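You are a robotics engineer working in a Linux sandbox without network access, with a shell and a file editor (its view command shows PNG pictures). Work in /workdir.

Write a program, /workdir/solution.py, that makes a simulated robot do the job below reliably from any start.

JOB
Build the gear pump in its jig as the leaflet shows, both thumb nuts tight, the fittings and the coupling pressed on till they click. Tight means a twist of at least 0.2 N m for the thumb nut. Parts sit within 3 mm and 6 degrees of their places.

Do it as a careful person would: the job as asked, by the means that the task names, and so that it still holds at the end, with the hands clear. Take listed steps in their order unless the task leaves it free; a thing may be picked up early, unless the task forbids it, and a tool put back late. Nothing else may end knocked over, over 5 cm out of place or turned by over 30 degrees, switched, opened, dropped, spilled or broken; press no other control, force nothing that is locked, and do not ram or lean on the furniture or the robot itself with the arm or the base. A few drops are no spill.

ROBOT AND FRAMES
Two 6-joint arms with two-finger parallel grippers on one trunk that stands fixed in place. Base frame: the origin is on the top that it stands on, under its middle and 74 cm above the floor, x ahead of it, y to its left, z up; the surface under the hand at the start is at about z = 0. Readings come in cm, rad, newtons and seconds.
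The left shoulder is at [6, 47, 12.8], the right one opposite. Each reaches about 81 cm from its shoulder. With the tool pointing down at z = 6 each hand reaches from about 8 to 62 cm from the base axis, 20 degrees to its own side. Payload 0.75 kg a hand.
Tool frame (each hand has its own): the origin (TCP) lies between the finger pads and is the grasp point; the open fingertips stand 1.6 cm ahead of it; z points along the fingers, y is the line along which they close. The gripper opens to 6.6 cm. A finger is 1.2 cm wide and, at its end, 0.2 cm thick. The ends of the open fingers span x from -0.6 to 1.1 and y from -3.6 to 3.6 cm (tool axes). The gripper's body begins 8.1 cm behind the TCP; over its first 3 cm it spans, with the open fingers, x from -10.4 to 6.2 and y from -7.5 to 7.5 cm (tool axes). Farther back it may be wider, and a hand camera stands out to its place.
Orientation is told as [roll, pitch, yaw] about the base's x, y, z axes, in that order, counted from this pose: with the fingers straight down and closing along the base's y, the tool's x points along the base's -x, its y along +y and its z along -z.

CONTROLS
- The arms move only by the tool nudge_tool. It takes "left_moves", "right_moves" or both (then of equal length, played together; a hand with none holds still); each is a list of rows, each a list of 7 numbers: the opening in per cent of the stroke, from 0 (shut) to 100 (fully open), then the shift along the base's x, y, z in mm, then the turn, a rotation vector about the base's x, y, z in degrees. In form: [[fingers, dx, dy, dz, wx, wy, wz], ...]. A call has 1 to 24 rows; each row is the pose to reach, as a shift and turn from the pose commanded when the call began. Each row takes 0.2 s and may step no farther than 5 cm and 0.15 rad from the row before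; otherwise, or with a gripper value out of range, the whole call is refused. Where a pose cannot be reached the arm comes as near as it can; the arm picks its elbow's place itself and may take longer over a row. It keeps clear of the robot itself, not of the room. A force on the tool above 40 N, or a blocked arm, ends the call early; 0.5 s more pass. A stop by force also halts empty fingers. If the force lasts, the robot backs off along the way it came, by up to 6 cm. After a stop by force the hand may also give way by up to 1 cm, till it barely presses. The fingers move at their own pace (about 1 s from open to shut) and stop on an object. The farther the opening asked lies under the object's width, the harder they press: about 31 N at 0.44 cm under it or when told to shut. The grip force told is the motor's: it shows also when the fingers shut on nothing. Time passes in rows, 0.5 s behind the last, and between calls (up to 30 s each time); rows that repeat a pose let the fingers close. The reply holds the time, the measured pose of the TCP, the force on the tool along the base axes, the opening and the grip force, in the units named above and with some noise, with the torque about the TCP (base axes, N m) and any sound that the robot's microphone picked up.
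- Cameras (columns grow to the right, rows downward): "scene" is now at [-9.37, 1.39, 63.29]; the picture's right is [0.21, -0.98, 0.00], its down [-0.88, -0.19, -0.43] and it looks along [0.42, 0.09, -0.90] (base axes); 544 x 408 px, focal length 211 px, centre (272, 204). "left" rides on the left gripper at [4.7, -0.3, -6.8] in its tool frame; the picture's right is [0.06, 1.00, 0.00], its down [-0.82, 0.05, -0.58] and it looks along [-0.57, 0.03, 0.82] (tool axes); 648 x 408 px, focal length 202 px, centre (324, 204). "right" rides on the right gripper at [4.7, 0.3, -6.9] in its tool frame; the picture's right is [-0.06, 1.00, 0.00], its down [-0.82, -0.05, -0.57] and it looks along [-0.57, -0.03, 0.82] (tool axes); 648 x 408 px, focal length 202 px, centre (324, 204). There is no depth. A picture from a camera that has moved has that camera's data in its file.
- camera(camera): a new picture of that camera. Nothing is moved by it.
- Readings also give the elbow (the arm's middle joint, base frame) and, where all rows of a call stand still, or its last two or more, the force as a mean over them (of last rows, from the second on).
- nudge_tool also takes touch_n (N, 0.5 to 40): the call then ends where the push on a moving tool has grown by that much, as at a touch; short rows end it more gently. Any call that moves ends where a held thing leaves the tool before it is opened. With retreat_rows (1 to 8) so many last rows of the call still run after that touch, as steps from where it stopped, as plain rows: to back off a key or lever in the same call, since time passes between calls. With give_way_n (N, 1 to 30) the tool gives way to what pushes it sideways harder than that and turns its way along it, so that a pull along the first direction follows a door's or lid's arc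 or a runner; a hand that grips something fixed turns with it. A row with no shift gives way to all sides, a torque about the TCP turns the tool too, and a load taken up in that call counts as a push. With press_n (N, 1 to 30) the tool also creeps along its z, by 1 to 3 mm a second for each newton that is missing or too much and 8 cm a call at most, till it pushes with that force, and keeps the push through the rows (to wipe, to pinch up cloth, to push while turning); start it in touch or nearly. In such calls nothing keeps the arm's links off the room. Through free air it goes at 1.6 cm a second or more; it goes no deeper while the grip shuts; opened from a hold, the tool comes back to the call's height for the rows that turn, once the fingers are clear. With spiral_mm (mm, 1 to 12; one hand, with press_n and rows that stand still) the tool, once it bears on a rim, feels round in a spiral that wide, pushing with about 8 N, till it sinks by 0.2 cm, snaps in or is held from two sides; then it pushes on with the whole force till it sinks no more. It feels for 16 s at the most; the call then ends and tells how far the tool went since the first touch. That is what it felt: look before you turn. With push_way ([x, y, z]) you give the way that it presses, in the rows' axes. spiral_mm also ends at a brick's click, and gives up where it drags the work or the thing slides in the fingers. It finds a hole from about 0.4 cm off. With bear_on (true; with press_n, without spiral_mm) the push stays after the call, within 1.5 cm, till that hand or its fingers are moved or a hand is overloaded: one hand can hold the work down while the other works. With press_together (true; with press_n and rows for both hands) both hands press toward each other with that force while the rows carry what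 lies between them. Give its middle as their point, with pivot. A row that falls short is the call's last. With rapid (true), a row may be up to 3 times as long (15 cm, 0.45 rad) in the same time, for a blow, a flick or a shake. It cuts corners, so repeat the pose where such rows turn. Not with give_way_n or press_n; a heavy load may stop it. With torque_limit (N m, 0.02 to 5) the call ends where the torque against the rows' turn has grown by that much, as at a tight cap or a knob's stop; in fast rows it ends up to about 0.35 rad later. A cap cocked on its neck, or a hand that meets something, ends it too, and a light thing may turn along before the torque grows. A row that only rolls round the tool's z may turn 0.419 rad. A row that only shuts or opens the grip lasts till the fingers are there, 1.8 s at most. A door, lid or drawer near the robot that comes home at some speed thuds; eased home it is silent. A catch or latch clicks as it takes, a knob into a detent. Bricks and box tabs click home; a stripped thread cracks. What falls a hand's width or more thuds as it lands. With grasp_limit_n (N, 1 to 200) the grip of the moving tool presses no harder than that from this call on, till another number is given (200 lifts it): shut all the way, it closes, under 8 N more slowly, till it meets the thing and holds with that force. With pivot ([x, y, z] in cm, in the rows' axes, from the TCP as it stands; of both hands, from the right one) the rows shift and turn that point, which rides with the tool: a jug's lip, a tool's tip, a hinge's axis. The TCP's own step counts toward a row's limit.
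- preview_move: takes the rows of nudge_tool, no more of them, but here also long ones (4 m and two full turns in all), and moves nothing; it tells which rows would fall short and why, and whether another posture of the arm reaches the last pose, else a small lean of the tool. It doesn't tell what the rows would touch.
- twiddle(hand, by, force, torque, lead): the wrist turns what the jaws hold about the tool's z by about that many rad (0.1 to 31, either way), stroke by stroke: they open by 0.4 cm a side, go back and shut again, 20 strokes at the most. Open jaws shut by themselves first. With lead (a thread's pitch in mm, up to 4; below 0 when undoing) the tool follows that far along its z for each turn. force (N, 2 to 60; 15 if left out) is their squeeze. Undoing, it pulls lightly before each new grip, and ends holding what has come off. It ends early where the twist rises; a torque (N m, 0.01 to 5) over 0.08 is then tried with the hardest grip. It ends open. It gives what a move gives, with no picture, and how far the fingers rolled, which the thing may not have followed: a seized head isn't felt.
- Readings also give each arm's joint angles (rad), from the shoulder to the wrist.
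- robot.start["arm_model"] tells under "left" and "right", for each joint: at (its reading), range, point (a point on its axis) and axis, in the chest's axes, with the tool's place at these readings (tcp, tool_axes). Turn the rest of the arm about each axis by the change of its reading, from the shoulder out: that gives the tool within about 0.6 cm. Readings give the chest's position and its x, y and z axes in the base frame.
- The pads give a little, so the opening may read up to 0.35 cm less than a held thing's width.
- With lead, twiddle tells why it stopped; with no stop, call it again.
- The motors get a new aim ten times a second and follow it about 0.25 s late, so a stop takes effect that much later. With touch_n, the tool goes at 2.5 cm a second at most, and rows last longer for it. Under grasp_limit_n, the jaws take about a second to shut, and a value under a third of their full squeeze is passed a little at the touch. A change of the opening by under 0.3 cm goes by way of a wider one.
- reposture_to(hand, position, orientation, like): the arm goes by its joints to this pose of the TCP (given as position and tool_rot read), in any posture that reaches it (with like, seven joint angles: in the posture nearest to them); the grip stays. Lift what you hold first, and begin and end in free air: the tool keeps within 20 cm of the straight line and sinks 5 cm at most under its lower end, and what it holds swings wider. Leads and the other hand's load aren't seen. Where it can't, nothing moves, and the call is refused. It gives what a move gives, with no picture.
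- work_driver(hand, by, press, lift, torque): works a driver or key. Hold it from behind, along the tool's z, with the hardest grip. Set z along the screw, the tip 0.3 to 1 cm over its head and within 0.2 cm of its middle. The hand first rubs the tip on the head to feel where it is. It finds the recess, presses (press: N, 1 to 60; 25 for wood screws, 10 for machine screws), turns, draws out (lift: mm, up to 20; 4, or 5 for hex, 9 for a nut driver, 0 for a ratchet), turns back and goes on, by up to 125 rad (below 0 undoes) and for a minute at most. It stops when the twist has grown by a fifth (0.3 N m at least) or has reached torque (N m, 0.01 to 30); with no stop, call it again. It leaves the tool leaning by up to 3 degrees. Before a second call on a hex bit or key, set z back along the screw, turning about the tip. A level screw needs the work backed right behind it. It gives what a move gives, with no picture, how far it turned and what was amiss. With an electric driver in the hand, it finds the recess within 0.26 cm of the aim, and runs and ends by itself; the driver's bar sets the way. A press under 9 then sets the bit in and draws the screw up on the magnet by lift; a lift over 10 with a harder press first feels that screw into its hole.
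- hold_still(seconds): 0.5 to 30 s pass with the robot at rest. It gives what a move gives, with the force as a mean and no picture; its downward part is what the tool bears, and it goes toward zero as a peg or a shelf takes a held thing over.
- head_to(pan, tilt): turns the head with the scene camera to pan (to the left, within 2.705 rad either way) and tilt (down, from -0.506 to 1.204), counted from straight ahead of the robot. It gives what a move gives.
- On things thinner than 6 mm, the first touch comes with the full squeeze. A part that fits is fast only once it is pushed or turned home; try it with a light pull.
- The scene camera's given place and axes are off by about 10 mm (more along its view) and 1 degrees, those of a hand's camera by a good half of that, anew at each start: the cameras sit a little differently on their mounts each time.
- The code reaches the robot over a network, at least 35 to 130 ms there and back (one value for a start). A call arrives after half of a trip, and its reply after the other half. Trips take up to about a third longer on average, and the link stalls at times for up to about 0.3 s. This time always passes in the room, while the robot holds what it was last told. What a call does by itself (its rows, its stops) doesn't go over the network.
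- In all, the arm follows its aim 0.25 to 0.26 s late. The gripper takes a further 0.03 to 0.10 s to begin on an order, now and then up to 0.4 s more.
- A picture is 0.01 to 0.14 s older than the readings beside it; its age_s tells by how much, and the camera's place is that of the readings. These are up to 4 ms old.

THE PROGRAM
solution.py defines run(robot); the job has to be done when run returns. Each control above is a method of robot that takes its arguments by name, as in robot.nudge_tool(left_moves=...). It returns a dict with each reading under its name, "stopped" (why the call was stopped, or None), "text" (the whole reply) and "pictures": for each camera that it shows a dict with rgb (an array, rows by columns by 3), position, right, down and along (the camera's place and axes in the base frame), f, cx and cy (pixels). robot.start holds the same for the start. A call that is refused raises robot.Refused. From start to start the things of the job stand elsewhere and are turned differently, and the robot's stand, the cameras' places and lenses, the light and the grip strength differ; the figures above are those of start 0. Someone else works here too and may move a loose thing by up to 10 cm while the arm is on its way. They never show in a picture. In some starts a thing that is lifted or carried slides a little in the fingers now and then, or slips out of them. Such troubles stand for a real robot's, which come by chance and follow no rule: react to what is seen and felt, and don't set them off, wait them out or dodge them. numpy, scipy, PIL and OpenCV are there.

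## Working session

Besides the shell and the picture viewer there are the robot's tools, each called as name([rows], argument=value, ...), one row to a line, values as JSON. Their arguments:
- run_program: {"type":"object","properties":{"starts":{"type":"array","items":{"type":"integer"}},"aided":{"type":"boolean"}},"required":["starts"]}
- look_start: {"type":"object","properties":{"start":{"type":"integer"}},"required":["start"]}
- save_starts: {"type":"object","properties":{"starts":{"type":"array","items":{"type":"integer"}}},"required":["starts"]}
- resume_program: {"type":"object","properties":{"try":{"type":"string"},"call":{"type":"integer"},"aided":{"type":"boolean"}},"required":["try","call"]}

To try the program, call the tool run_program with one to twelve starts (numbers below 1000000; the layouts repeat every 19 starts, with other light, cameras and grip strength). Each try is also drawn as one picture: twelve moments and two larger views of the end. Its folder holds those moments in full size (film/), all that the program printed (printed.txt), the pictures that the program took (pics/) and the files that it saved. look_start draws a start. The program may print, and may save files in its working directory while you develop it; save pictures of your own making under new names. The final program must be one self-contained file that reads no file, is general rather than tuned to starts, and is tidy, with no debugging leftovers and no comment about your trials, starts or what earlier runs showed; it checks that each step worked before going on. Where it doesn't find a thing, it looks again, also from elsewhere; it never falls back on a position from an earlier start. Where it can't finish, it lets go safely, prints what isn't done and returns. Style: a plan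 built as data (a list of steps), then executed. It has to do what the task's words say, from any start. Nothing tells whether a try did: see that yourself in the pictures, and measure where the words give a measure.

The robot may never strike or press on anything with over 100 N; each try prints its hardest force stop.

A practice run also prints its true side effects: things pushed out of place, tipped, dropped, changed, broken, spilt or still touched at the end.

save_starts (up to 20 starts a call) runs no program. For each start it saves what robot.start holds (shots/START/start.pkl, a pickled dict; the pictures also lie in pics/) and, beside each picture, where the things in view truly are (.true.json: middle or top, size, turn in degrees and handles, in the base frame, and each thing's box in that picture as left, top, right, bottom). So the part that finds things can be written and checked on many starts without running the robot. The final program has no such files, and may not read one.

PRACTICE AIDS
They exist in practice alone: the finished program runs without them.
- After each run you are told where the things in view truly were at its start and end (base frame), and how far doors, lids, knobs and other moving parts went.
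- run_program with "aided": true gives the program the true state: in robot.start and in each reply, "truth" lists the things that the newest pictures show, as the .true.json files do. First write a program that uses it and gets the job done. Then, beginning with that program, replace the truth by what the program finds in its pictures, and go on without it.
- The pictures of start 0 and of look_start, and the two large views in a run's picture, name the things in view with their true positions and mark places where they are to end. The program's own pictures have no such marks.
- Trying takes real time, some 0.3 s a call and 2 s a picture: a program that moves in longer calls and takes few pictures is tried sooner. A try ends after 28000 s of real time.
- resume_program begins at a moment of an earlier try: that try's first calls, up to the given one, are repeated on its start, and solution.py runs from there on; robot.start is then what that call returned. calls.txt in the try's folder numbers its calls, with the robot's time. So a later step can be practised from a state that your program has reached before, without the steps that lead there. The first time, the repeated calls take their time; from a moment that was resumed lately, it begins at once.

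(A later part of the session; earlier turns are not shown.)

```bash
cd /workdir && d=$(ls -d runs/* | tail -1); echo $d; grep -vE "spot| line | open " $d/dbg.txt | cut -c1-150
```

```text
runs/016_start16
== c54 idler axle cpu 16
  hold idler axle [13.0 35.8 0.0] -> [26.8 -7.2 1.8] left 1.8 lean 15 yaws 120 -45
  #1 c57 fit idler axle [-4.7 1.7 -0.3 -0.1 0.0 0.0] sup 0.70 n78 merit 1.32 sd [0.2 0.2 1.5 0.2 0.2 4.0]
  hold idler axle [12.5 35.9 -0.0] -> [26.8 -7.2 1.8] left 3.4 lean 15 yaws 120 -45
  #2 c60 fit idler axle [0.1 0.2 -0.7 0.0 -0.0 -0.1] sup 0.51 n78 merit 1.17 sd [0.2 0.3 0.9 0.2 0.2 4.0]
  c62 settle [0.2 -0.8 -6.5 -0.0 -0.3 -0.1]
  c64 lower [-0.3 -0.4 -1.2 -0.3 0.1 -0.2] z 2.47 F [0.3 -3.7 4.4] w 2.78
  #3 c70 fit idler axle [0.6 -1.0 -1.1 2.2 1.8 -0.8] sup 0.36 n52 merit 0.60 sd [0.3 0.3 1.0 0.5 0.5 3.9]
  #4 c70 fit jig [0.2 0.3 0.2 0.0 0.0 0.0] sup 1.00 n225
  c71 lower [-1.5 -0.6 0.8 -0.2 0.1 0.3] z 6.21 F [6.8 -17.8 -0.8] w 0.85
  #5 c72 fit idler axle [0.5 -0.5 -0.2 0.3 0.5 0.3] sup 0.38 n61 merit 0.61 sd [0.3 0.3 1.0 0.5 0.6 3.9]
  #6 c72 fit jig [0.2 0.3 0.2 0.1 0.1 0.0] sup 1.00 n220
  c72 settle [0.4 -0.1 -16.6 -0.1 -0.5 -0.3]
  c76 lower [0.8 -1.9 0.7 -0.8 0.1 0.1] z 5.37 F [0.2 -6.2 7.7] w 0.85
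  c78 lower [1.2 -2.6 0.6 -0.8 0.2 0.1] z 4.40 F [2.0 -10.1 6.2] w 0.85
short -0.1
  #7 c81 fit idler axle [-1.3 2.0 0.0 -0.4 -1.0 0.0] sup 0.35 n48 merit 0.80 sd [0.6 0.5 1.2 0.8 0.9 1.2]
  seat [0.0 -0.7 -0.7 0.8 -1.8 -165.3]
  TRUTH idler axle [0.0 -1.5] z [1.8, 5.6] yaw -106.0 tilt 0
== c81 dowel cpu 19
  hold dowel [17.2 21.2 0.5] -> [28.4 -1.7 1.8] left 0.3 lean 0 yaws 105 135
  #8 c83 fit dowel [-2.2 0.9 0.1 0.0 -0.0 -0.0] sup 0.77 n37 merit 1.43 sd [0.2 0.3 1.5 0.3 0.3 4.0]
  hold dowel [17.0 21.3 0.5] -> [28.4 -1.7 1.8] left 0.3 lean 0 yaws 105 135
  #9 c86 fit dowel [-0.2 -0.2 -0.6 -0.0 0.0 -0.0] sup 0.83 n37 merit 1.46 sd [0.2 0.5 0.9 0.3 0.3 4.0]
  c89 settle [-0.6 -1.0 -5.4 -0.4 -0.1 -0.0]
  c91 lower [0.0 -0.8 0.3 -0.2 0.0 -0.2] z 3.07 F [-0.3 -1.7 4.2] w 2.66
  #10 c96 fit dowel [0.9 -0.9 -0.5 -0.8 -0.7 -0.1] sup 0.90 n26 merit 1.03 sd [0.4 0.4 0.9 0.6 0.6 4.2]
  #11 c96 fit jig [-0.3 0.8 0.2 -0.4 -0.1 0.0] sup 0.99 n205
  c97 lower [0.1 0.1 -0.8 0.2 -0.2 0.0] z 5.94 F [-4.6 7.9 0.1] w 0.66
  #12 c98 fit dowel [0.2 -0.2 -0.1 -0.2 -0.3 0.1] sup 0.92 n24 merit 1.12 sd [0.3 0.4 1.0 0.6 0.5 4.2]
  #13 c98 fit jig [-0.4 0.9 -0.0 -0.3 -0.0 0.0] sup 0.96 n192
  c99 settle [-0.4 -0.1 -15.6 0.0 0.5 -0.0]
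  c101 lower [0.4 -0.7 -0.1 -0.1 -0.2 -0.1] z 5.16 F [-1.3 4.8 2.2] w 0.66
  c106 lower [0.3 -1.0 1.0 -0.2 -0.1 -0.1] z 4.32 F [-7.8 15.6 1.6] w 0.66
short -0.05
  #14 c109 fit dowel [0.0 0.9 -0.6 -0.1 -0.3 0.0] sup 0.85 n37 merit 1.23 sd [0.6 0.6 1.1 0.9 0.9 1.2]
  seat [-0.0 0.8 -1.3 -0.8 -0.3 29.8]
  TRUTH dowel [1.6 4.0] z [1.8, 5.4] yaw -65.0 tilt 0
== c109 dowel cpu 22
  hold dowel [17.0 25.2 0.5] -> [28.4 -9.5 1.8] left 4.0 lean 15 yaws 105 -90
  #15 c111 fit dowel [3.2 2.1 0.0 -0.0 0.0 -0.0] sup 0.79 n37 merit 1.42 sd [0.2 0.4 1.5 0.3 0.3 4.0]
  hold dowel [17.3 25.5 0.5] -> [28.4 -9.5 1.8] left 4.0 lean 15 yaws 105 -90
  #16 c114 fit dowel [-0.1 0.6 -1.9 -0.0 0.0 0.0] sup 0.76 n35 merit 1.42 sd [0.2 0.3 0.9 0.3 0.3 4.0]
  c115 settle [0.2 0.6 -7.3 -0.2 -0.2 -0.3]
  c116 lower [-0.5 0.8 0.1 -0.3 -0.2 0.0] z 2.93 F [0.2 -1.7 5.0] w 2.55
  #17 c122 fit dowel [0.0 0.7 0.1 0.3 0.1 0.1] sup 0.87 n17 merit 0.95 sd [0.3 0.4 1.0 0.6 0.5 4.2]
  #18 c122 fit jig [0.1 0.2 0.9 -0.2 0.0 -0.0] sup 0.97 n189
  c124 lower [0.0 0.3 0.4 0.0 -0.3 -0.3] z 6.12 F [1.6 -3.6 5.4] w 0.64
  #19 c125 fit dowel [0.0 0.3 -0.1 0.4 -0.0 0.0] sup 0.94 n15 merit 1.12 sd [0.2 0.3 1.0 0.6 0.4 4.1]
  #20 c125 fit jig [0.2 0.1 0.6 -0.2 -0.0 -0.1] sup 0.97 n183
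  c127 settle [0.2 -0.2 -14.3 -0.2 -0.5 -0.4]
  c130 lower [-0.9 0.4 -0.1 -0.1 0.3 -0.3] z 5.19 F [1.5 -6.4 5.6] w 0.64
  c132 lower [-0.8 0.5 0.2 -0.3 0.5 0.0] z 4.28 F [2.4 -6.5 5.4] w 0.64
short -0.14
  #21 c135 fit dowel [0.4 -0.3 -0.3 0.1 0.1 -0.0] sup 0.86 n37 merit 1.49 sd [0.5 0.7 1.2 1.0 0.9 1.2]
  seat [-0.5 0.2 -0.9 0.7 0.7 165.1]
  TRUTH dowel [1.6 -3.8] z [1.8, 5.4] yaw 70.0 tilt 0
  TRUTH dowel [1.6 4.0] z [1.8, 5.4] yaw -65.0 tilt 0
== c135 drive gear cpu 24
  hold drive gear [30.5 32.8 0.0] -> [26.8 -4.1 1.9] left 0.4 lean 7 yaws 150 120
  #22 c137 fit drive gear [1.3 -0.3 -0.4 0.0 -0.0 -5.0] sup 0.95 n166 merit 1.28 sd [0.2 0.2 1.1 0.2 0.2 0.2]
  #23 c137 fit drive gear [1.3 -0.3 -0.4 0.0 -0.0 -15.0] sup 0.95 n166 merit 1.28 sd [0.2 0.2 1.1 0.2 0.2 0.2]
  #24 c137 fit drive gear [1.3 -0.3 -0.5 0.1 -0.0 5.0] sup 0.97 n167 merit 1.28 sd [0.2 0.2 1.1 0.2 0.2 0.2]
  hold drive gear [30.6 32.7 -0.0] -> [26.8 -4.1 1.9] left 0.4 lean 7 yaws 145 120
  #25 c140 fit drive gear [0.3 -0.4 -0.3 -0.1 -0.1 -0.0] sup 0.92 n161 merit 1.19 sd [0.3 0.2 0.7 0.2 0.2 0.2]
  c142 settle [0.6 0.7 -5.8 0.0 0.2 0.2]
  c144 lower [0.4 0.6 -1.0 0.0 -0.1 0.2] z 4.43 F [1.8 0.2 4.5] w 2.76
  #26 c149 fit drive gear [0.0 -0.2 0.2 -0.1 -0.0 0.1] sup 0.95 n115 merit 0.90 sd [0.2 0.2 0.5 0.4 0.3 0.3]
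  #27 c149 fit jig [-0.2 1.0 -0.1 -0.2 0.1 -0.1] sup 0.99 n191
  c150 lower [0.1 -0.1 0.2 0.0 0.1 -0.1] z 7.92 F [6.6 -16.5 1.9] w 0.9
  #28 c151 fit drive gear [-0.0 0.1 0.2 -0.1 0.0 -0.0] sup 0.89 n115 merit 0.81 sd [0.2 0.2 0.5 0.4 0.3 0.2]
  #29 c151 fit jig [-0.1 0.8 -0.2 -0.2 0.2 -0.0] sup 0.99 n188
  c152 settle [-0.0 -0.3 -15.9 -0.0 -0.0 0.1]
  c153 lower [0.1 -0.4 -1.7 -0.1 0.0 0.0] z 6.86 F [1.4 -4.6 4.6] w 0.9
  c158 lower [0.1 -1.1 1.3 -0.6 -0.0 0.0] z 6.31 F [-3.5 8.0 3.8] w 0.9
short -0.02
  #30 c161 fit drive gear [0.1 1.3 -0.3 0.6 -0.5 0.0] sup 0.84 n161 merit 0.84 sd [0.2 0.3 0.8 0.4 0.3 0.3]
  seat [0.1 0.7 -0.8 -0.1 -0.4 -30.0]
  TRUTH drive gear [0.0 1.6] z [1.9, 8.1] yaw 180.0 tilt 0
== c161 idler gear cpu 28
  hold idler gear [7.0 12.2 0.0] -> [26.8 -7.2 3.0] right 3.6 lean 15 yaws -105 -90
  #31 c165 fit idler gear [-0.9 -2.9 -1.6 0.0 0.0 -10.7] sup 0.90 n142 merit 1.08 sd [0.1 0.3 0.8 0.3 0.3 0.2]
  #32 c165 fit idler gear [-0.9 -2.9 -1.7 -0.0 -0.0 9.3] sup 0.91 n142 merit 1.08 sd [0.1 0.3 0.8 0.3 0.3 0.2]
  #33 c165 fit idler gear [-0.9 -2.9 -1.7 0.0 0.0 -0.7] sup 0.91 n142 merit 1.08 sd [0.1 0.3 0.8 0.3 0.3 0.2]
  hold idler gear [6.9 12.0 -0.2] -> [26.8 -7.2 3.0] right 3.5 lean 7 yaws -86 -90
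  #34 c168 fit idler gear [-0.4 0.1 -0.1 0.0 -0.1 0.0] sup 0.90 n142 merit 1.20 sd [0.1 0.3 0.5 0.3 0.3 0.1]
  c170 settle [-0.2 0.2 -4.9 0.0 0.0 -0.2]
  c172 lower [0.3 -1.1 0.1 -0.3 -0.3 -0.1] z 0.53 F [0.1 -21.7 -0.1] w 5.18
  #35 c177 fit idler gear [-0.0 0.5 0.1 0.2 -0.1 0.0] sup 0.79 n142 merit 1.06 sd [0.1 0.4 0.4 0.5 0.4 0.2]
  #36 c177 fit jig [-0.6 -0.3 -0.3 -0.1 0.2 -0.0] sup 0.97 n192
  #37 c177 fit drive gear [-0.1 0.2 0.2 -0.2 -0.1 0.0] sup 0.96 n23
  c179 lower [0.3 0.9 -0.2 0.0 -0.0 0.1] z 6.66 F [-5.4 -10.5 -1.5] w 3.27
  c182 settle [0.5 1.6 -28.3 0.7 -0.3 0.2]
  c185 lower [-0.3 -1.2 -0.9 -0.4 0.1 -0.2] z 5.44 F [-3.4 -8.2 -1.3] w 3.27
  #38 c186 fit idler gear [0.0 0.1 -0.1 0.3 -0.0 -0.0] sup 0.76 n142 merit 1.10 sd [0.1 0.3 0.4 0.5 0.4 0.2]
  #39 c186 fit jig [-0.7 -0.2 -0.3 -0.1 0.2 0.0] sup 0.99 n181
  #40 c186 fit drive gear [0.0 0.3 0.4 -0.2 0.0 -0.2] sup 0.89 n104
  c189 settle [0.6 -0.4 -16.9 0.3 0.1 -0.2]
  c191 lower [0.4 0.2 0.2 0.1 -0.2 -0.1] z 4.70 F [2.3 2.8 4.0] w 3.27
  c196 lower [0.1 0.6 0.6 0.4 -0.8 0.2] z 3.59 F [3.1 6.4 13.6] w 3.27
short -0.09
  #41 c199 fit idler gear [-0.0 0.2 -0.6 -0.0 0.2 0.2] sup 0.83 n109 merit 1.04 sd [0.2 0.4 0.7 0.7 0.7 0.3]
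  seat [-0.5 0.7 -1.8 0.5 -0.3 -29.3]
  TRUTH idler gear [0.0 -1.5] z [3.0, 4.4] yaw -104.0 tilt 0
== c199 housing cpu 31
  hold housing [25.5 20.0 0.0] -> [26.8 -5.7 3.0] left 2.6 lean 7 yaws 94 90
  #42 c202 fit housing [-0.4 -3.8 -0.6 -0.1 -0.0 -4.6] sup 0.87 n258 merit 1.45 sd [0.1 0.1 0.3 0.2 0.2 0.1]
  #43 c202 fit housing [-0.4 -3.6 -0.4 -0.2 -0.0 -4.5] sup 0.79 n252 merit 1.33 sd [0.1 0.1 0.4 0.2 0.2 0.1]
  hold housing [25.5 19.6 -0.1] -> [26.8 -5.7 3.0] left 2.6 lean 8 yaws 89 90
  #44 c205 fit housing [0.2 -0.1 0.2 0.1 -0.0 0.0] sup 0.71 n293 merit 1.39 sd [0.1 0.1 0.1 0.1 0.2 0.1]
  c207 settle [0.7 0.1 -6.2 -0.1 0.2 -0.1]
  c208 lower [0.4 -0.4 0.7 -0.2 -0.1 -0.0] z 0.79 F [-0.1 -2.5 4.8] w 6.56
  #45 c213 fit housing [0.0 -0.7 0.4 -0.1 -0.1 0.1] sup 0.67 n293 merit 1.08 sd [0.1 0.1 0.1 0.1 0.3 0.1]
  #46 c213 fit jig [0.0 0.0 0.0 0.0 0.0 0.0] sup 0.00 n0
  c215 lower [0.4 -0.1 -0.2 -0.2 -0.4 -0.1] z 9.22 F [-1.1 3.2 -1.7] w 5.38
  c215 settle [-0.5 0.1 -54.8 0.2 0.4 0.1]
  c219 lower [-1.3 -0.0 0.2 0.1 0.2 0.0] z 6.62 F [3.2 -6.7 3.0] w 5.38
  #47 c220 fit housing [-0.0 -0.1 0.0 -0.0 0.1 -0.0] sup 0.72 n293 merit 1.08 sd [0.1 0.1 0.1 0.1 0.3 0.1]
  #48 c220 fit jig [0.0 0.0 0.0 0.0 0.0 0.0] sup 0.00 n0
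  c223 settle [-0.4 -0.2 -26.6 -0.2 0.1 0.2]
  c225 lower [-0.5 -0.2 -1.0 -0.1 0.0 0.2] z 5.64 F [3.0 -6.1 2.7] w 5.38
  c232 lower [0.3 -0.9 1.6 -1.0 -0.1 0.2] z 3.75 F [4.3 -10.4 9.0] w 5.38
short 0.01
  #49 c235 fit housing [0.2 1.8 0.5 0.6 -0.3 -0.1] sup 0.70 n260 merit 1.36 sd [0.1 0.1 0.2 0.2 0.6 0.1]
  seat [0.5 0.8 0.6 -0.4 -0.4 0.1]
  TRUTH gear housing [0.0 0.0] z [3.0, 4.5] yaw -90.0 tilt 0
== c235 cover cpu 34
  hold cover [36.0 15.0 0.0] -> [26.8 -5.7 4.5] left 3.6 lean 7 yaws 58 90
  #50 c237 fit cover [-4.4 -2.2 0.1 0.1 0.0 1.5] sup 0.93 n224 merit 1.49 sd [0.1 0.1 0.3 0.2 0.2 0.1]
  #51 c237 fit cover [-4.2 -1.8 0.6 -0.0 0.1 1.5] sup 0.65 n221 merit 0.91 sd [0.2 0.2 0.5 0.2 0.2 0.1]
  hold cover [35.6 14.8 0.0] -> [26.8 -5.7 4.5] left 3.6 lean 7 yaws 60 90
  #52 c240 fit cover [0.6 0.7 0.5 -0.1 0.1 -0.0] sup 0.73 n274 merit 1.46 sd [0.1 0.1 0.1 0.1 0.2 0.1]
  c241 settle [-0.0 -0.0 -6.6 -0.1 0.1 -0.1]
  c242 lower [0.5 -0.2 0.2 -0.1 -0.1 -0.0] z 0.69 F [0.8 -2.6 4.6] w 6.58
  #53 c247 fit cover [0.1 -1.5 -0.4 -0.1 -0.1 -0.1] sup 0.74 n275 merit 1.27 sd [0.1 0.1 0.1 0.1 0.3 0.1]
  #54 c247 fit jig [0.0 0.0 0.0 0.0 0.0 0.0] sup 0.00 n0
  c249 lower [0.4 0.5 -4.2 0.0 0.1 -0.0] z 8.70 F [10.5 -23.1 0.8] w 5.39
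  c249 settle [-0.4 -0.5 -35.8 -0.0 -0.1 0.0]
  c252 lower [0.1 0.4 -1.2 -0.1 0.1 0.3] z 6.55 F [2.3 -6.5 2.3] w 5.39
  #55 c253 fit cover [0.0 -0.0 -0.1 0.1 -0.1 0.0] sup 0.74 n275 merit 1.34 sd [0.0 0.1 0.1 0.1 0.3 0.1]
  #56 c253 fit jig [0.0 0.0 0.0 0.0 0.0 0.0] sup 0.00 n0
  c254 settle [-0.1 -0.4 -12.9 0.0 -0.1 -0.0]
  c256 lower [-0.9 -0.4 -1.0 -0.2 -0.0 -0.1] z 5.73 F [3.1 -4.5 1.8] w 5.39
  c262 lower [-0.4 -1.3 1.3 -0.9 -0.4 -0.1] z 5.11 F [0.2 1.0 5.1] w 5.39
short -0.02
  #57 c265 fit cover [-0.1 0.7 0.1 0.7 -0.2 0.1] sup 0.83 n245 merit 1.42 sd [0.1 0.1 0.2 0.1 0.5 0.1]
  seat [-0.5 -0.7 -0.0 -0.2 -0.6 -0.0]
  TRUTH pump cover [0.0 -0.1] z [4.5, 5.7] yaw -90.0 tilt 0
== c265 washer cpu 37
  hold washer [13.4 -5.4 1.2] -> [26.7 -0.3 5.7] right 31.8 lean 0 yaws -178 -120
  #58 c268 fit washer [-1.0 1.0 -2.6 -0.0 0.0 -3.5] sup 0.60 n24 merit 1.11 sd [0.2 0.1 1.3 0.3 0.3 3.8]
  hold washer [13.3 -5.3 0.9] -> [26.7 -0.3 5.7] right 32.5 lean 0 yaws 179 -120
  #59 c271 fit washer [0.2 0.1 1.2 0.0 0.0 -0.7] sup 0.79 n52 merit 0.81 sd [0.3 0.1 0.8 0.3 0.3 3.8]
  c273 settle [0.1 0.6 -6.1 0.0 0.1 0.0]
  c274 lower [1.1 0.3 0.6 -0.0 -0.2 -0.0] z 1.22 F [-0.4 0.8 3.9] w 3.75
  #60 c279 fit washer [0.1 0.3 -0.2 -0.1 -0.0 0.1] sup 0.76 n54 merit 0.66 sd [0.1 0.3 0.7 0.9 0.7 3.9]
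  #61 c279 fit jig [-0.7 -1.2 -1.2 0.1 -0.1 0.1] sup 0.78 n232
  c281 lower [-0.5 -0.3 0.1 0.1 -0.3 0.1] z 7.20 F [0.7 1.6 3.5] w 1.91
  #62 c282 fit washer [-0.0 0.2 -0.1 0.1 -0.1 0.1] sup 0.74 n56 merit 0.61 sd [0.2 0.3 0.6 0.9 0.7 3.9]
  #63 c282 fit jig [-0.3 -0.8 -0.7 0.0 -0.3 0.1] sup 0.72 n223
  c285 settle [-0.1 -0.1 -11.8 -0.5 0.4 0.2]
  c288 lower [-0.0 -0.0 -2.2 -0.3 0.0 0.0] z 6.17 F [-1.1 -5.1 0.8] w 1.91
  c291 lower [0.0 0.9 3.6 -0.1 -0.2 0.1] z 6.00 F [-1.0 -3.1 6.2] w 1.91
short 0.21
  #64 c294 fit washer [-1.0 -1.6 -0.6 -0.5 0.3 -0.0] sup 0.90 n52 merit 1.06 sd [0.2 0.3 0.9 1.1 1.1 1.2]
  seat [-1.6 -1.5 0.8 -0.5 0.6 149.6]
  TRUTH small washer [-0.1 5.3] z [5.7, 6.0] yaw -28.0 tilt 0
  TRUTH small washer [-13.5 -4.7] z [1.2, 1.5] yaw -91.0 tilt 0
== c294 washer cpu 40
  hold washer [13.6 -10.6 1.2] -> [26.8 -11.1 5.7] right 31.8 lean 0 yaws -178 -120
  #65 c296 fit washer [-3.4 0.5 -2.1 -0.0 0.0 -4.2] sup 0.90 n41 merit 1.11 sd [0.1 0.1 1.3 0.3 0.3 3.7]
  hold washer [13.3 -10.6 1.0] -> [26.8 -11.1 5.7] right 32.3 lean 0 yaws 178 -120
  #66 c299 fit washer [0.1 0.0 1.4 0.0 -0.0 -0.9] sup 0.77 n52 merit 0.77 sd [0.3 0.1 0.7 0.3 0.3 3.6]
  c302 settle [0.5 1.0 -6.2 -0.1 -0.4 -0.2]
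  c303 lower [1.1 0.4 0.2 0.1 -0.2 0.0] z 1.25 F [0.6 1.5 3.9] w 3.77
  #67 c308 fit washer [0.2 0.5 -0.1 -0.1 -0.0 0.1] sup 0.76 n51 merit 0.73 sd [0.2 0.3 0.7 0.9 0.7 3.8]
  #68 c308 fit jig [-0.6 -0.6 0.6 -0.9 -0.3 -0.0] sup 0.47 n316
  c309 lower [-1.3 -1.2 -1.1 -0.4 -0.1 -0.1] z 7.28 F [1.7 1.3 5.1] w 1.87
  #69 c310 fit washer [0.1 0.1 -0.2 -0.2 -0.0 0.1] sup 0.83 n52 merit 0.45 sd [0.2 0.3 0.6 0.9 0.7 3.8]
  #70 c310 fit jig [-0.7 -0.6 -0.4 -0.4 -0.3 0.1] sup 0.56 n311
  c313 settle [-0.8 -0.3 -12.3 1.1 0.6 -0.2]
  c316 lower [1.0 2.4 3.2 0.6 -0.3 -0.3] z 6.73 F [0.7 -0.7 6.0] w 1.87
short 0.92
== c316 stuck cpu 43
== c317 end cpu 43
```

```bash
cd /workdir; ls; ls dev dev/src; wc -l dev/src/*; cat dev/src/a_geometry.py
```

```text
dev
pics
runs
shots
solution.py
start0
tmp
dev:
__pycache__
build.py
collect.py
ex.py
harness.py
kin.py
pump.py
rig.py
sheet.py
src
vis0.py

dev/src:
a_geometry.py
b_vision.py
c_parts.py
d_arm.py
e_bench.py
f_finding.py
g_handling.py
h_job.py
  232 dev/src/a_geometry.py
  227 dev/src/b_vision.py
  179 dev/src/c_parts.py
  192 dev/src/d_arm.py
  157 dev/src/e_bench.py
  185 dev/src/f_finding.py
  168 dev/src/g_handling.py
   65 dev/src/h_job.py
 1405 total
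"""Build the gear pump in its jig.

Lengths are in cm and angles in rad; a pose is a 4x4 matrix. The job is the list PLAN at the
end of this file. Both arms are first calibrated by looking at their own fingers and at the jig;
each part is then found, picked, measured in the hand, fitted and checked with the hand camera.
"""
from dataclasses import dataclass
from functools import cached_property

import cv2
import numpy as np
from scipy.spatial import ConvexHull
from scipy.spatial.transform import Rotation

X, Y, Z = np.eye(3)
DOWN = np.diag([-1.0, 1.0, -1.0, 1.0])


class Trouble(Exception):
    """Something did not go as it should."""


class Lost(Trouble):
    """A thing is not where it was thought to be."""

    def __init__(self, thing):
        super().__init__(f"the {thing.kind.name} is not where it was")
        self.thing = thing


# ---------------------------------------------------------------- poses

def pose(shift=(0, 0, 0), turn=(0, 0, 0)):
    shift, turn = np.broadcast_arrays(np.asarray(shift, float), np.asarray(turn, float))
    T = np.zeros(shift.shape[:-1] + (4, 4))
    T[..., :3, :3] = Rotation.from_rotvec(np.array(turn.reshape(-1, 3))).as_matrix().reshape(turn.shape + (3,))
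    T[..., :3, 3] = shift
    T[..., 3, 3] = 1
    return T


def about(axis, angle):
    return pose(turn=np.multiply.outer(angle, axis))


def along(axis, length):
    return pose(np.multiply.outer(length, axis))


def inv(T):
    return np.linalg.inv(T)


def origin(T):
    return T[..., :3, 3]


def carry(T, points):
    """Points (n, 3) of the frame or frames T, in the frame that T is given in."""
    return points @ np.swapaxes(T[..., :3, :3], -1, -2) + T[..., None, :3, 3]


def moved(T, change):
    """T shifted by change[:3] and turned about its own origin by change[3:], in outer axes."""
    change = np.asarray(change, float)
    result = pose(turn=change[..., 3:]) @ T
    result[..., :3, 3] = origin(T) + change[..., :3]
    return result


def gap(A, B):
    """The change that takes A to B."""
    turn = B[..., :3, :3] @ np.swapaxes(A[..., :3, :3], -1, -2)
    turn = Rotation.from_matrix(turn.reshape(-1, 3, 3)).as_rotvec().reshape(turn.shape[:-1])
    return np.concatenate([origin(B) - origin(A), turn], -1)


def norm(v):
    return np.linalg.norm(v, axis=-1)


def unit(v):
    return v / np.maximum(norm(v), 1e-9)[..., None]


def heading(T):
    return np.arctan2(T[1, 0], T[0, 0])


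def tilt(T):
    return np.arccos(np.clip(T[..., 2, 2], -1, 1))


def wrapped(angle, period=2 * np.pi):
    return (angle + period / 2) % period - period / 2


def circle(radius, z=0.0, centre=(0, 0), count=16):
    a = (np.arange(count) + 0.5) * 2 * np.pi / count
    return np.c_[centre[0] + radius * np.cos(a), centre[1] + radius * np.sin(a), np.full(count, z)]


def lattice(*axes):
    return np.stack(np.meshgrid(*axes, indexing="ij"), -1).reshape(-1, len(axes)).astype(float)


# ---------------------------------------------------------------- shapes

class Solid:
    """A convex body, as the planes that bound it."""

    def __init__(self, corners):
        self.corners = np.asarray(corners, float)
        planes = np.unique(ConvexHull(self.corners).equations.round(6), axis=0)
        self.normals, self.offsets = planes[:, :3], planes[:, 3]

    def distance(self, points):
        return (points @ self.normals.T + self.offsets).max(-1)

    def hides(self, points, eye, margin):
        """Which of the points cannot be seen from eye for this body, grown by margin."""
        start = points @ self.normals.T + self.offsets - margin
        rate = (eye - points) @ self.normals.T
        cut = -start / np.where(np.abs(rate) < 1e-9, 1e-9, rate)
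        enter = np.where(rate <= -1e-9, cut, 0).max(1)
        leave = np.where(rate > -1e-9, cut, 1).min(1)
        return np.maximum(enter, 0) < np.minimum(leave, 1)


class Shape:
    """What a thing looks like (edges) and what room it takes (solids), in its own frame.

    An edge's side is +1 where the thing is lighter than what lies beyond the edge, -1 where it
    is darker and 0 where that is not known. Edges run anticlockwise as seen from above. One with
    a rim of +1 (upper) or -1 (lower) counts only where it is an outline; it may be rounded.
    """

    def __init__(self, spacing=0.15):
        self.spacing = spacing
        self.edges = np.zeros((0, 9))
        self.walls = []
        self.solids = []

    def add(self, points, ways, side, rim, rounding):
        ways = np.broadcast_to(ways, points.shape)
        self.edges = np.r_[self.edges, np.c_[points, ways, np.tile([side, rim, rounding], (len(points), 1))]]
        return self

    def line(self, a, b, side=0, trim=0.0, rim=0, rounding=0.0):
        a, b = np.array(a, float), np.array(b, float)
        way, length = unit(b - a), norm(b - a) - 2 * trim
        count = max(1, round(length / self.spacing))
        return self.add(a + np.outer(trim + (np.arange(count) + 0.5) * length / count, way), way, side, rim, rounding)

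    def ring(self, radius, z, centre=(0, 0), side=0, rim=0, rounding=0.0):
        points = circle(radius, z, centre, max(16, round(2 * np.pi * radius / self.spacing)))
        return self.add(points, np.cross(Z, unit(points - [*centre, z])), side, rim, rounding)

    def frame(self, half_x, half_y, z, side=0, rim=0, centre=(0, 0), trim=0.5):
        corners = list(np.array([(1, -1, 0), (1, 1, 0), (-1, 1, 0), (-1, -1, 0)]) * (half_x, half_y, 0) + (*centre, z))
        for a, b in zip(corners, corners[1:] + corners[:1]):
            self.line(a, b, side, trim, rim)
        return self

    def box(self, half_x, half_y, low, high):
        self.solids.append(Solid(lattice((-half_x, half_x), (-half_y, half_y), (low, high))))
        return self

    def post(self, radius, low, high, centre=(0, 0), rounding=0.0):
        levels = [(radius - rounding, low), (radius, low + rounding), (radius, high - rounding), (radius - rounding, high)]
        self.solids.append(Solid(np.concatenate([circle(r, z, centre) for r, z in levels])))
        return self

    def drum(self, radius, low, high, rounding=0.0, side=0, ends=(-1, 1)):
        """A post with its outline."""
        for end in ends:
            z = high - rounding if end > 0 else low + rounding
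            self.ring(radius - rounding, z, side=side, rim=end, rounding=rounding)
        self.walls.append((radius, low + rounding, high - rounding, side))
        return self.post(radius, low, high, rounding=rounding)

    def join(self, other, T, edges=True):
        if edges:
            self.edges = np.r_[self.edges, np.c_[carry(T, other.edges[:, :3]), other.edges[:, 3:6] @ T[:3, :3].T, other.edges[:, 6:]]]
        self.solids += [Solid(carry(T, solid.corners)) for solid in other.solids]
        return self

    @property
    def corners(self):
        return np.concatenate([solid.corners for solid in self.solids])

    def outline(self, eye):
        """Points, directions and sides of the edges that show from eye."""
        points, ways, sides, rims, roundings = np.split(self.edges, [3, 6, 7, 8], 1)
        sight, out = eye - points, np.cross(ways, Z)
        shown = (rims[:, 0] == 0) | (rims[:, 0] * sight[:, 2] * (sight * out).sum(1) < 0)
        bulge = unit(np.cross(ways, sight))
        bulge *= np.sign((bulge * (out + rims * Z)).sum(1, keepdims=True))
        edges = [np.c_[points + roundings * bulge, ways * np.sign(sight[:, 2:]), sides][shown]]
        toward = eye * [1, 1, 0]
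        for radius, low, high, side in self.walls:
            if norm(toward) > 1.5 * radius:
                heights = np.arange(low + 0.1, high - 0.05, self.spacing)
                for sign in (1, -1):
                    out = about(Z, sign * np.arccos(radius / norm(toward)))[:3, :3] @ unit(toward)
                    edges.append(np.c_[radius * out + np.outer(heights, Z), np.tile([0, 0, sign, side], (len(heights), 1))])
        edges = np.concatenate(edges)
        for solid in self.solids:
            edges = edges[~solid.hides(edges[:, :3], eye, -0.02)]
        return edges[:, :3], edges[:, 3:6], edges[:, 6]

    def distance(self, points):
        return np.min([solid.distance(points) for solid in self.solids], 0)


def fingers(opening):
    """Both fingers in the tool frame: the edges at their tips and what they hide."""
    shape = Shape(0.15)
    for sign in (1, -1):
        def placed(points):
            return (np.array(points) + [0, opening / 2, 0]) * [1, sign, 1]
        front, tip, heel, back = placed(FINGER_EDGE)
        for a, b, trim in ((front, tip, 0.35), (tip, heel, 0.22), (heel, back, 0.25)):
            shape.line(*(b, a)[::sign], side=-1, trim=trim)
        shape.solids += [Solid(placed(FINGER_BLADE)), Solid(placed(FINGER_ROOT))]
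    return shape


FINGER_EDGE = [(1.58, 1.835, -2), (0.8, 0.05, 1.97), (-0.16, -0.01, 1.81), (-1.57, 0.385, -2)]
FINGER_BLADE = FINGER_EDGE + [(2.3, 0.75, -5.5), (2.25, 3.3, -5.5), (-2.9, 0.75, -5.5), (-2.9, 3.1, -5.5)]
FINGER_ROOT = [(1.8, 0.55, -2.9), (1.8, 2.3, -2.9), (3.3, 0.6, -4), (3.3, 2.9, -4), (3.8, 0.8, -5.2), (3.8, 3.3, -5.2),
               (3, 0.8, -9), (3, 3.3, -9), (-2.9, 0.75, -5.5), (-2.9, 3.3, -5.5), (-2.9, 0.8, -9), (-2.9, 3.3, -9)]
```

```bash
cd /workdir; cat dev/src/b_vision.py
```

```text
# ---------------------------------------------------------------- pictures

def camera_pose(picture):
    u, _, vt = np.linalg.svd(np.array([picture["right"], picture["down"], picture["along"]], float).T)
    T = pose(picture["position"])
    T[:3, :3] = u @ vt
    return T


def ramp(values, low, high):
    return np.clip((values - low) / (high - low), 0, 1)


class View:
    """A picture, the camera's pose, and the (shape, pose) pairs that may be in the way."""

    def __init__(self, picture, camera, blockers=()):
        self.rgb = np.asarray(picture["rgb"])
        self.image = cv2.GaussianBlur(self.rgb.astype(np.float32), (0, 0), 0.7)
        self.focal = picture["f"]
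        self.centre = np.array([picture["cx"], picture["cy"]]) - 0.5
        self.camera = camera
        self.blockers = list(blockers)

    @cached_property
    def paints(self):
        """How much each pixel looks like each paint, with the mat's colour as the measure."""
        pixels = self.project(lattice(np.arange(0, 50, 0.5), np.arange(-40, 40, 0.5), [0]))
        column, row = np.unique(pixels[self.inside(pixels)].astype(int), axis=0).T
        colours = self.image[row, column] + 8
        warmth = np.log(colours[:, 0] / colours[:, 2])
        colours = colours[(warmth < -0.12) & (warmth > -0.6) & (colours[:, 1] > 50)]
        mat = np.median(colours, 0) if len(colours) > 30 else np.array([110, 127, 147])
        red, green, blue = np.moveaxis((self.image + 8) / mat * [0.865, 1, 1.155], -1, 0).astype(np.float32)
        warmth, light = np.log(red / blue), np.log((red + green + blue) / 3)
        hue, warm = (green - blue) / np.maximum(red - blue, 1e-3) + green / red, ramp(warmth, 0.17, 0.45)
        grey = ramp(warmth, -0.21, -0.11) * (1 - warm)

        def tinted(low, high):
            return warm * ramp(hue, low - 0.09, low + 0.09) * ramp(hue, high + 0.09, high - 0.09)
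        return {"blue": ramp(warmth, -0.42, -0.62), "red": tinted(0, 0.78), "orange": tinted(0.78, 1.16),
                "bronze": tinted(1.13, 1.43), "brass": tinted(1.4, 2.1), "steel": grey * ramp(light, -0.6, -0.25),
                "white": grey * ramp(light, 0.05, 0.35), "black": ramp(light, -0.45, -0.8) * (1 - warm) * ramp(warmth, -0.45, -0.3),
                "mat": ramp(np.abs(warmth + 0.29), 0.17, 0.08)}

    @cached_property
    def grain(self):
        """For each pixel, the way that the colour changes (as twice its angle), nearly full from a faint edge on."""
        across, down = (cv2.Sobel(self.image, -1, *order, scale=1 / 8) for order in ((1, 0), (0, 1)))
        grain = np.stack([(across ** 2 - down ** 2).sum(2), 2 * (across * down).sum(2)], -1)
        return grain / (norm(grain)[..., None] + FAINT ** 2)

    def covered(self, things, margin):
        """The pixels that these (shape, pose) pairs cover, grown by a margin in pixels."""
        mask = np.zeros(self.image.shape[:2], np.uint8)
        for shape, T in things:
            for solid in shape.solids:
                local = carry(inv(self.camera) @ T, solid.corners)
                ahead, behind = local[local[:, 2] > 0.5], local[local[:, 2] <= 0.5]
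                shares = (ahead[:, None, 2:] - 0.5) / (ahead[:, None, 2:] - behind[:, 2:])
                local = np.r_[ahead, (ahead[:, None] + shares * (behind - ahead[:, None])).reshape(-1, 3)]
                if len(local):
                    cv2.fillConvexPoly(mask, cv2.convexHull(np.rint(self.project(carry(self.camera, local))).astype(np.int32)), 1)
        return cv2.dilate(mask, np.ones((2 * margin + 1,) * 2, np.uint8)) > 0

    def project(self, points):
        local = (points - origin(self.camera)) @ self.camera[:3, :3]
        return local[..., :2] / np.maximum(local[..., 2:], 0.1) * self.focal + self.centre

    def inside(self, pixels, border=4):
        return ((pixels > border) & (pixels < np.array(self.image.shape[1::-1]) - 1 - border)).all(-1)

    def sees(self, points, others=()):
        clear = self.inside(self.project(points))
        for shape, T in [*self.blockers, *others]:
            back = inv(T)
            local, eye = carry(back, points), origin(back @ self.camera)
            for solid in shape.solids:
                clear &= ~solid.hides(local, eye, 0.04)
        return clear

    def read(self, image, pixels):
        """The image's nearest values at any array of pixels; 0 outside of it."""
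        column, row = np.moveaxis(np.rint(pixels).astype(int), -1, 0)
        height, width = image.shape[:2]
        inside = self.inside(pixels, 0)
        return image[row.clip(0, height - 1), column.clip(0, width - 1)] * (inside if image.ndim == 2 else inside[..., None])

    def trace(self, T, points, ways):
        """Edge points as pixels, with their outward normals and how much of their length shows."""
        pixels = self.project(carry(T, points))
        tangents = self.project(carry(T, points + 0.01 * ways)) - pixels
        lengths = norm(tangents)
        return pixels, unit(tangents)[..., ::-1] * [-1, 1], lengths / lengths.max(-1, keepdims=True).clip(1e-9)

    def match(self, shape, T, reach, others=()):
        """For each edge point in sight: the point, the nearest edge in the picture, its normal, strength and share."""
        points, ways, sides = shape.outline(origin(inv(T) @ self.camera))
        clear = self.sees(carry(T, points), others)
        points, ways, sides = points[clear], ways[clear], sides[clear]
        if not len(points):
            return points, np.zeros((0, 2)), np.zeros((0, 2)), np.zeros(0), np.zeros(0)
        pixels, normals, shares = self.trace(T, points, ways)
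        steps = np.arange(-reach - 1, reach + 1.01, 0.5)
        grid = (pixels[:, None] + normals[:, None] * steps[:, None]).astype(np.float32)
        profile = cv2.remap(self.image, grid[..., 0], grid[..., 1], cv2.INTER_CUBIC, borderMode=cv2.BORDER_REPLICATE)
        change = profile[:, 2:] - profile[:, :-2]
        slope = norm(change) * (change.sum(2) * sides[:, None] <= 0)
        middle, steps = slope[:, 1:-1], steps[2:-2]
        peaks = middle * (middle >= slope[:, :-2]) * (middle >= slope[:, 2:])
        rows, best = np.arange(len(points)), np.argmax(np.sqrt(peaks) * np.exp(-0.5 * (steps / reach) ** 2), 1)
        a, b, c = (slope[rows, best + k] for k in range(3))
        offsets = steps[best] + 0.5 * np.clip(0.5 * (a - c) / np.minimum(a - 2 * b + c, -1e-6), -1, 1)
        offsets += GLARE * change[rows, best + 1].sum(1) / np.maximum(b * 3 ** 0.5, 1e-6)
        return points, pixels + normals * offsets[:, None], normals, peaks[rows, best], shares


GLARE = 0.15        # pixels by which a light face seems to reach beyond its edge
SWELL = 0.2         # pixels by which all edges of a thing may seem to lie farther out or in
FAINT = 5.0         # the weakest change of colour per pixel that counts as an edge


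@dataclass
class Fit:
    pose: np.ndarray
    covariance: np.ndarray
    information: np.ndarray     # what the edges alone tell of the pose
    support: float              # the share of the edges in sight that were found in place
    count: int                  # how many edge points were in sight


def spread(shift, turn, axes=np.eye(4)):
    """The covariance of a pose, from standard deviations along and about the given axes."""
    return turned(np.diag(np.r_[np.broadcast_to(shift, 3), np.broadcast_to(turn, 3)] ** 2), axes)


def turned(covariance, T):
    """The covariance of a pose given in T's axes, in the axes that T is given in."""
    R = np.kron(np.eye(2), T[:3, :3])
    return R @ covariance @ R.T


def fit(views, shape, expected, covariance, start=None, reaches=(4, 3, 2, 1.5), others=()):
    """The pose near the expected one at which the shape's edges lie on those in the pictures."""
    T, prior = expected if start is None else start, inv(covariance)
    for reach in reaches:
        matches = [view.match(shape, T, reach, others) for view in views]
        strength, lengths = (np.concatenate([match[k] for match in matches]) for k in (3, 4))
        swell = 0.0
        for scale in (reach / 2, reach / 3, reach / 4):
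            misses, slopes = [], []
            for view, (points, pixels, normals, *_) in zip(views, matches):
                world = carry(T, points)
                local = carry(inv(view.camera), world)
                depth = np.maximum(local[:, 2:], 0.1)
                pull = np.c_[normals, -(normals * local[:, :2] / depth).sum(1)] * view.focal / depth
                pull = pull @ view.camera[:3, :3].T
                misses.append(((pixels - view.project(world)) * normals).sum(1))
                slopes.append(np.c_[pull, np.cross(world - origin(T), pull)])
            misses, slopes = np.concatenate(misses), np.concatenate(slopes)
            weights = (strength > FAINT) * np.minimum(strength / 20, 1) * lengths / (1 + ((misses - swell) / scale) ** 2) / 0.6 ** 2
            shares = weights / (weights.sum() + SWELL ** -2)
            weighted = (slopes - shares @ slopes).T * weights
            information = weighted @ slopes
            step = np.linalg.solve(information + prior, weighted @ misses + prior @ gap(T, expected))
            T, swell = moved(T, step), shares @ (misses - slopes @ step)
    found = (strength > FAINT) & (np.abs(misses) < 0.7)
    return Fit(T, inv(information + prior), information, found @ lengths / max(lengths.sum(), 1e-9), len(found))


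def climb(score, expected, covariance, count=400):
    """The pose that scores best, by ever narrower sampling round the expected one."""
    random, root = np.random.default_rng(0), np.linalg.cholesky(covariance)
    best = np.zeros((1, 6))
    for width, size in ((1.2, count), (0.5, count // 2), (0.25, 300), (0.12, 200), (0.06, 100)):
        draws = np.r_[best, best[random.integers(len(best), size=size)] + random.normal(size=(size, 6)) * width]
        scores = score(moved(expected, draws @ root.T)) - 0.004 * (draws ** 2).sum(1)
        best = draws[np.argsort(-scores)[:8]]
    return moved(expected, root @ best[0])


def contrast(view, shape, T, width):
    """A score for poses near T: how far the edges with a known side show it, that many pixels out."""
    points, ways, sides = shape.outline(origin(inv(T) @ view.camera))
    chosen = np.flatnonzero(view.sees(carry(T, points)) & (sides != 0))
    chosen = chosen[::max(1, len(chosen) // 120)]
    points, ways, sides = points[chosen], ways[chosen], sides[chosen]
    light = cv2.GaussianBlur(np.log(view.image.sum(2) + 30), (0, 0), width / 2)

    def score(poses):
        pixels, normals, _ = view.trace(poses, points, ways)
        out = normals * width
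        steps = (view.read(light, pixels - out) - view.read(light, pixels + out)) * view.inside(pixels, width + 1)
        return np.clip(steps * sides, -0.5, 0.5).sum(-1) / max(len(points), 1)
    return score


def likeness(view, kind, T, blur, others=()):
    """A score for poses near T: how well the picture's edges and paints agree with the kind's."""
    points, ways, _ = kind.shape.outline(origin(inv(T) @ view.camera))
    chosen = np.flatnonzero(view.sees(carry(T, points), others))
    chosen = chosen[np.random.default_rng(0).permutation(len(chosen))[:90]]
    points, ways, grain = points[chosen], ways[chosen], cv2.GaussianBlur(view.grain, (0, 0), blur)
    marks = [(paint, spots[view.sees(carry(T, spots), others)], weight) for paint, spots, weight in kind.marks]

    def score(poses):
        total = np.zeros(len(poses))
        if len(points):
            pixels, normals, lengths = view.trace(poses, points, ways)
            doubled = np.stack([normals[..., 0] ** 2 - normals[..., 1] ** 2, 2 * normals[..., 0] * normals[..., 1]], -1)
            total += ((view.read(grain, pixels) * doubled).sum(-1) * lengths).sum(-1) / lengths.sum(-1)
        for paint, spots, weight in marks:
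            if len(spots):
                total += (0.6 if weight > 0 else 0.3) * weight * view.read(view.paints[paint], view.project(carry(poses, spots))).mean(-1)
        return total
    return score


def recognise(view, kind, expected, covariance, others=()):
    """Search for a thing round its expected pose. Returns its fit and how like it the picture is there."""
    reach = np.sqrt(covariance[:3, :3].trace()) * view.focal / norm(origin(expected) - origin(view.camera))
    score = likeness(view, kind, expected, np.clip(reach / 6, 1, 2.5), others)
    start = climb(score, expected, covariance, int(np.clip(150 * reach, 400, 2000)))
    found = fit([view], kind.shape, expected, covariance, start, (3, 2, 1.5), others)
    return found, likeness(view, kind, found.pose, 0.8, others)(found.pose[None])[0]
```

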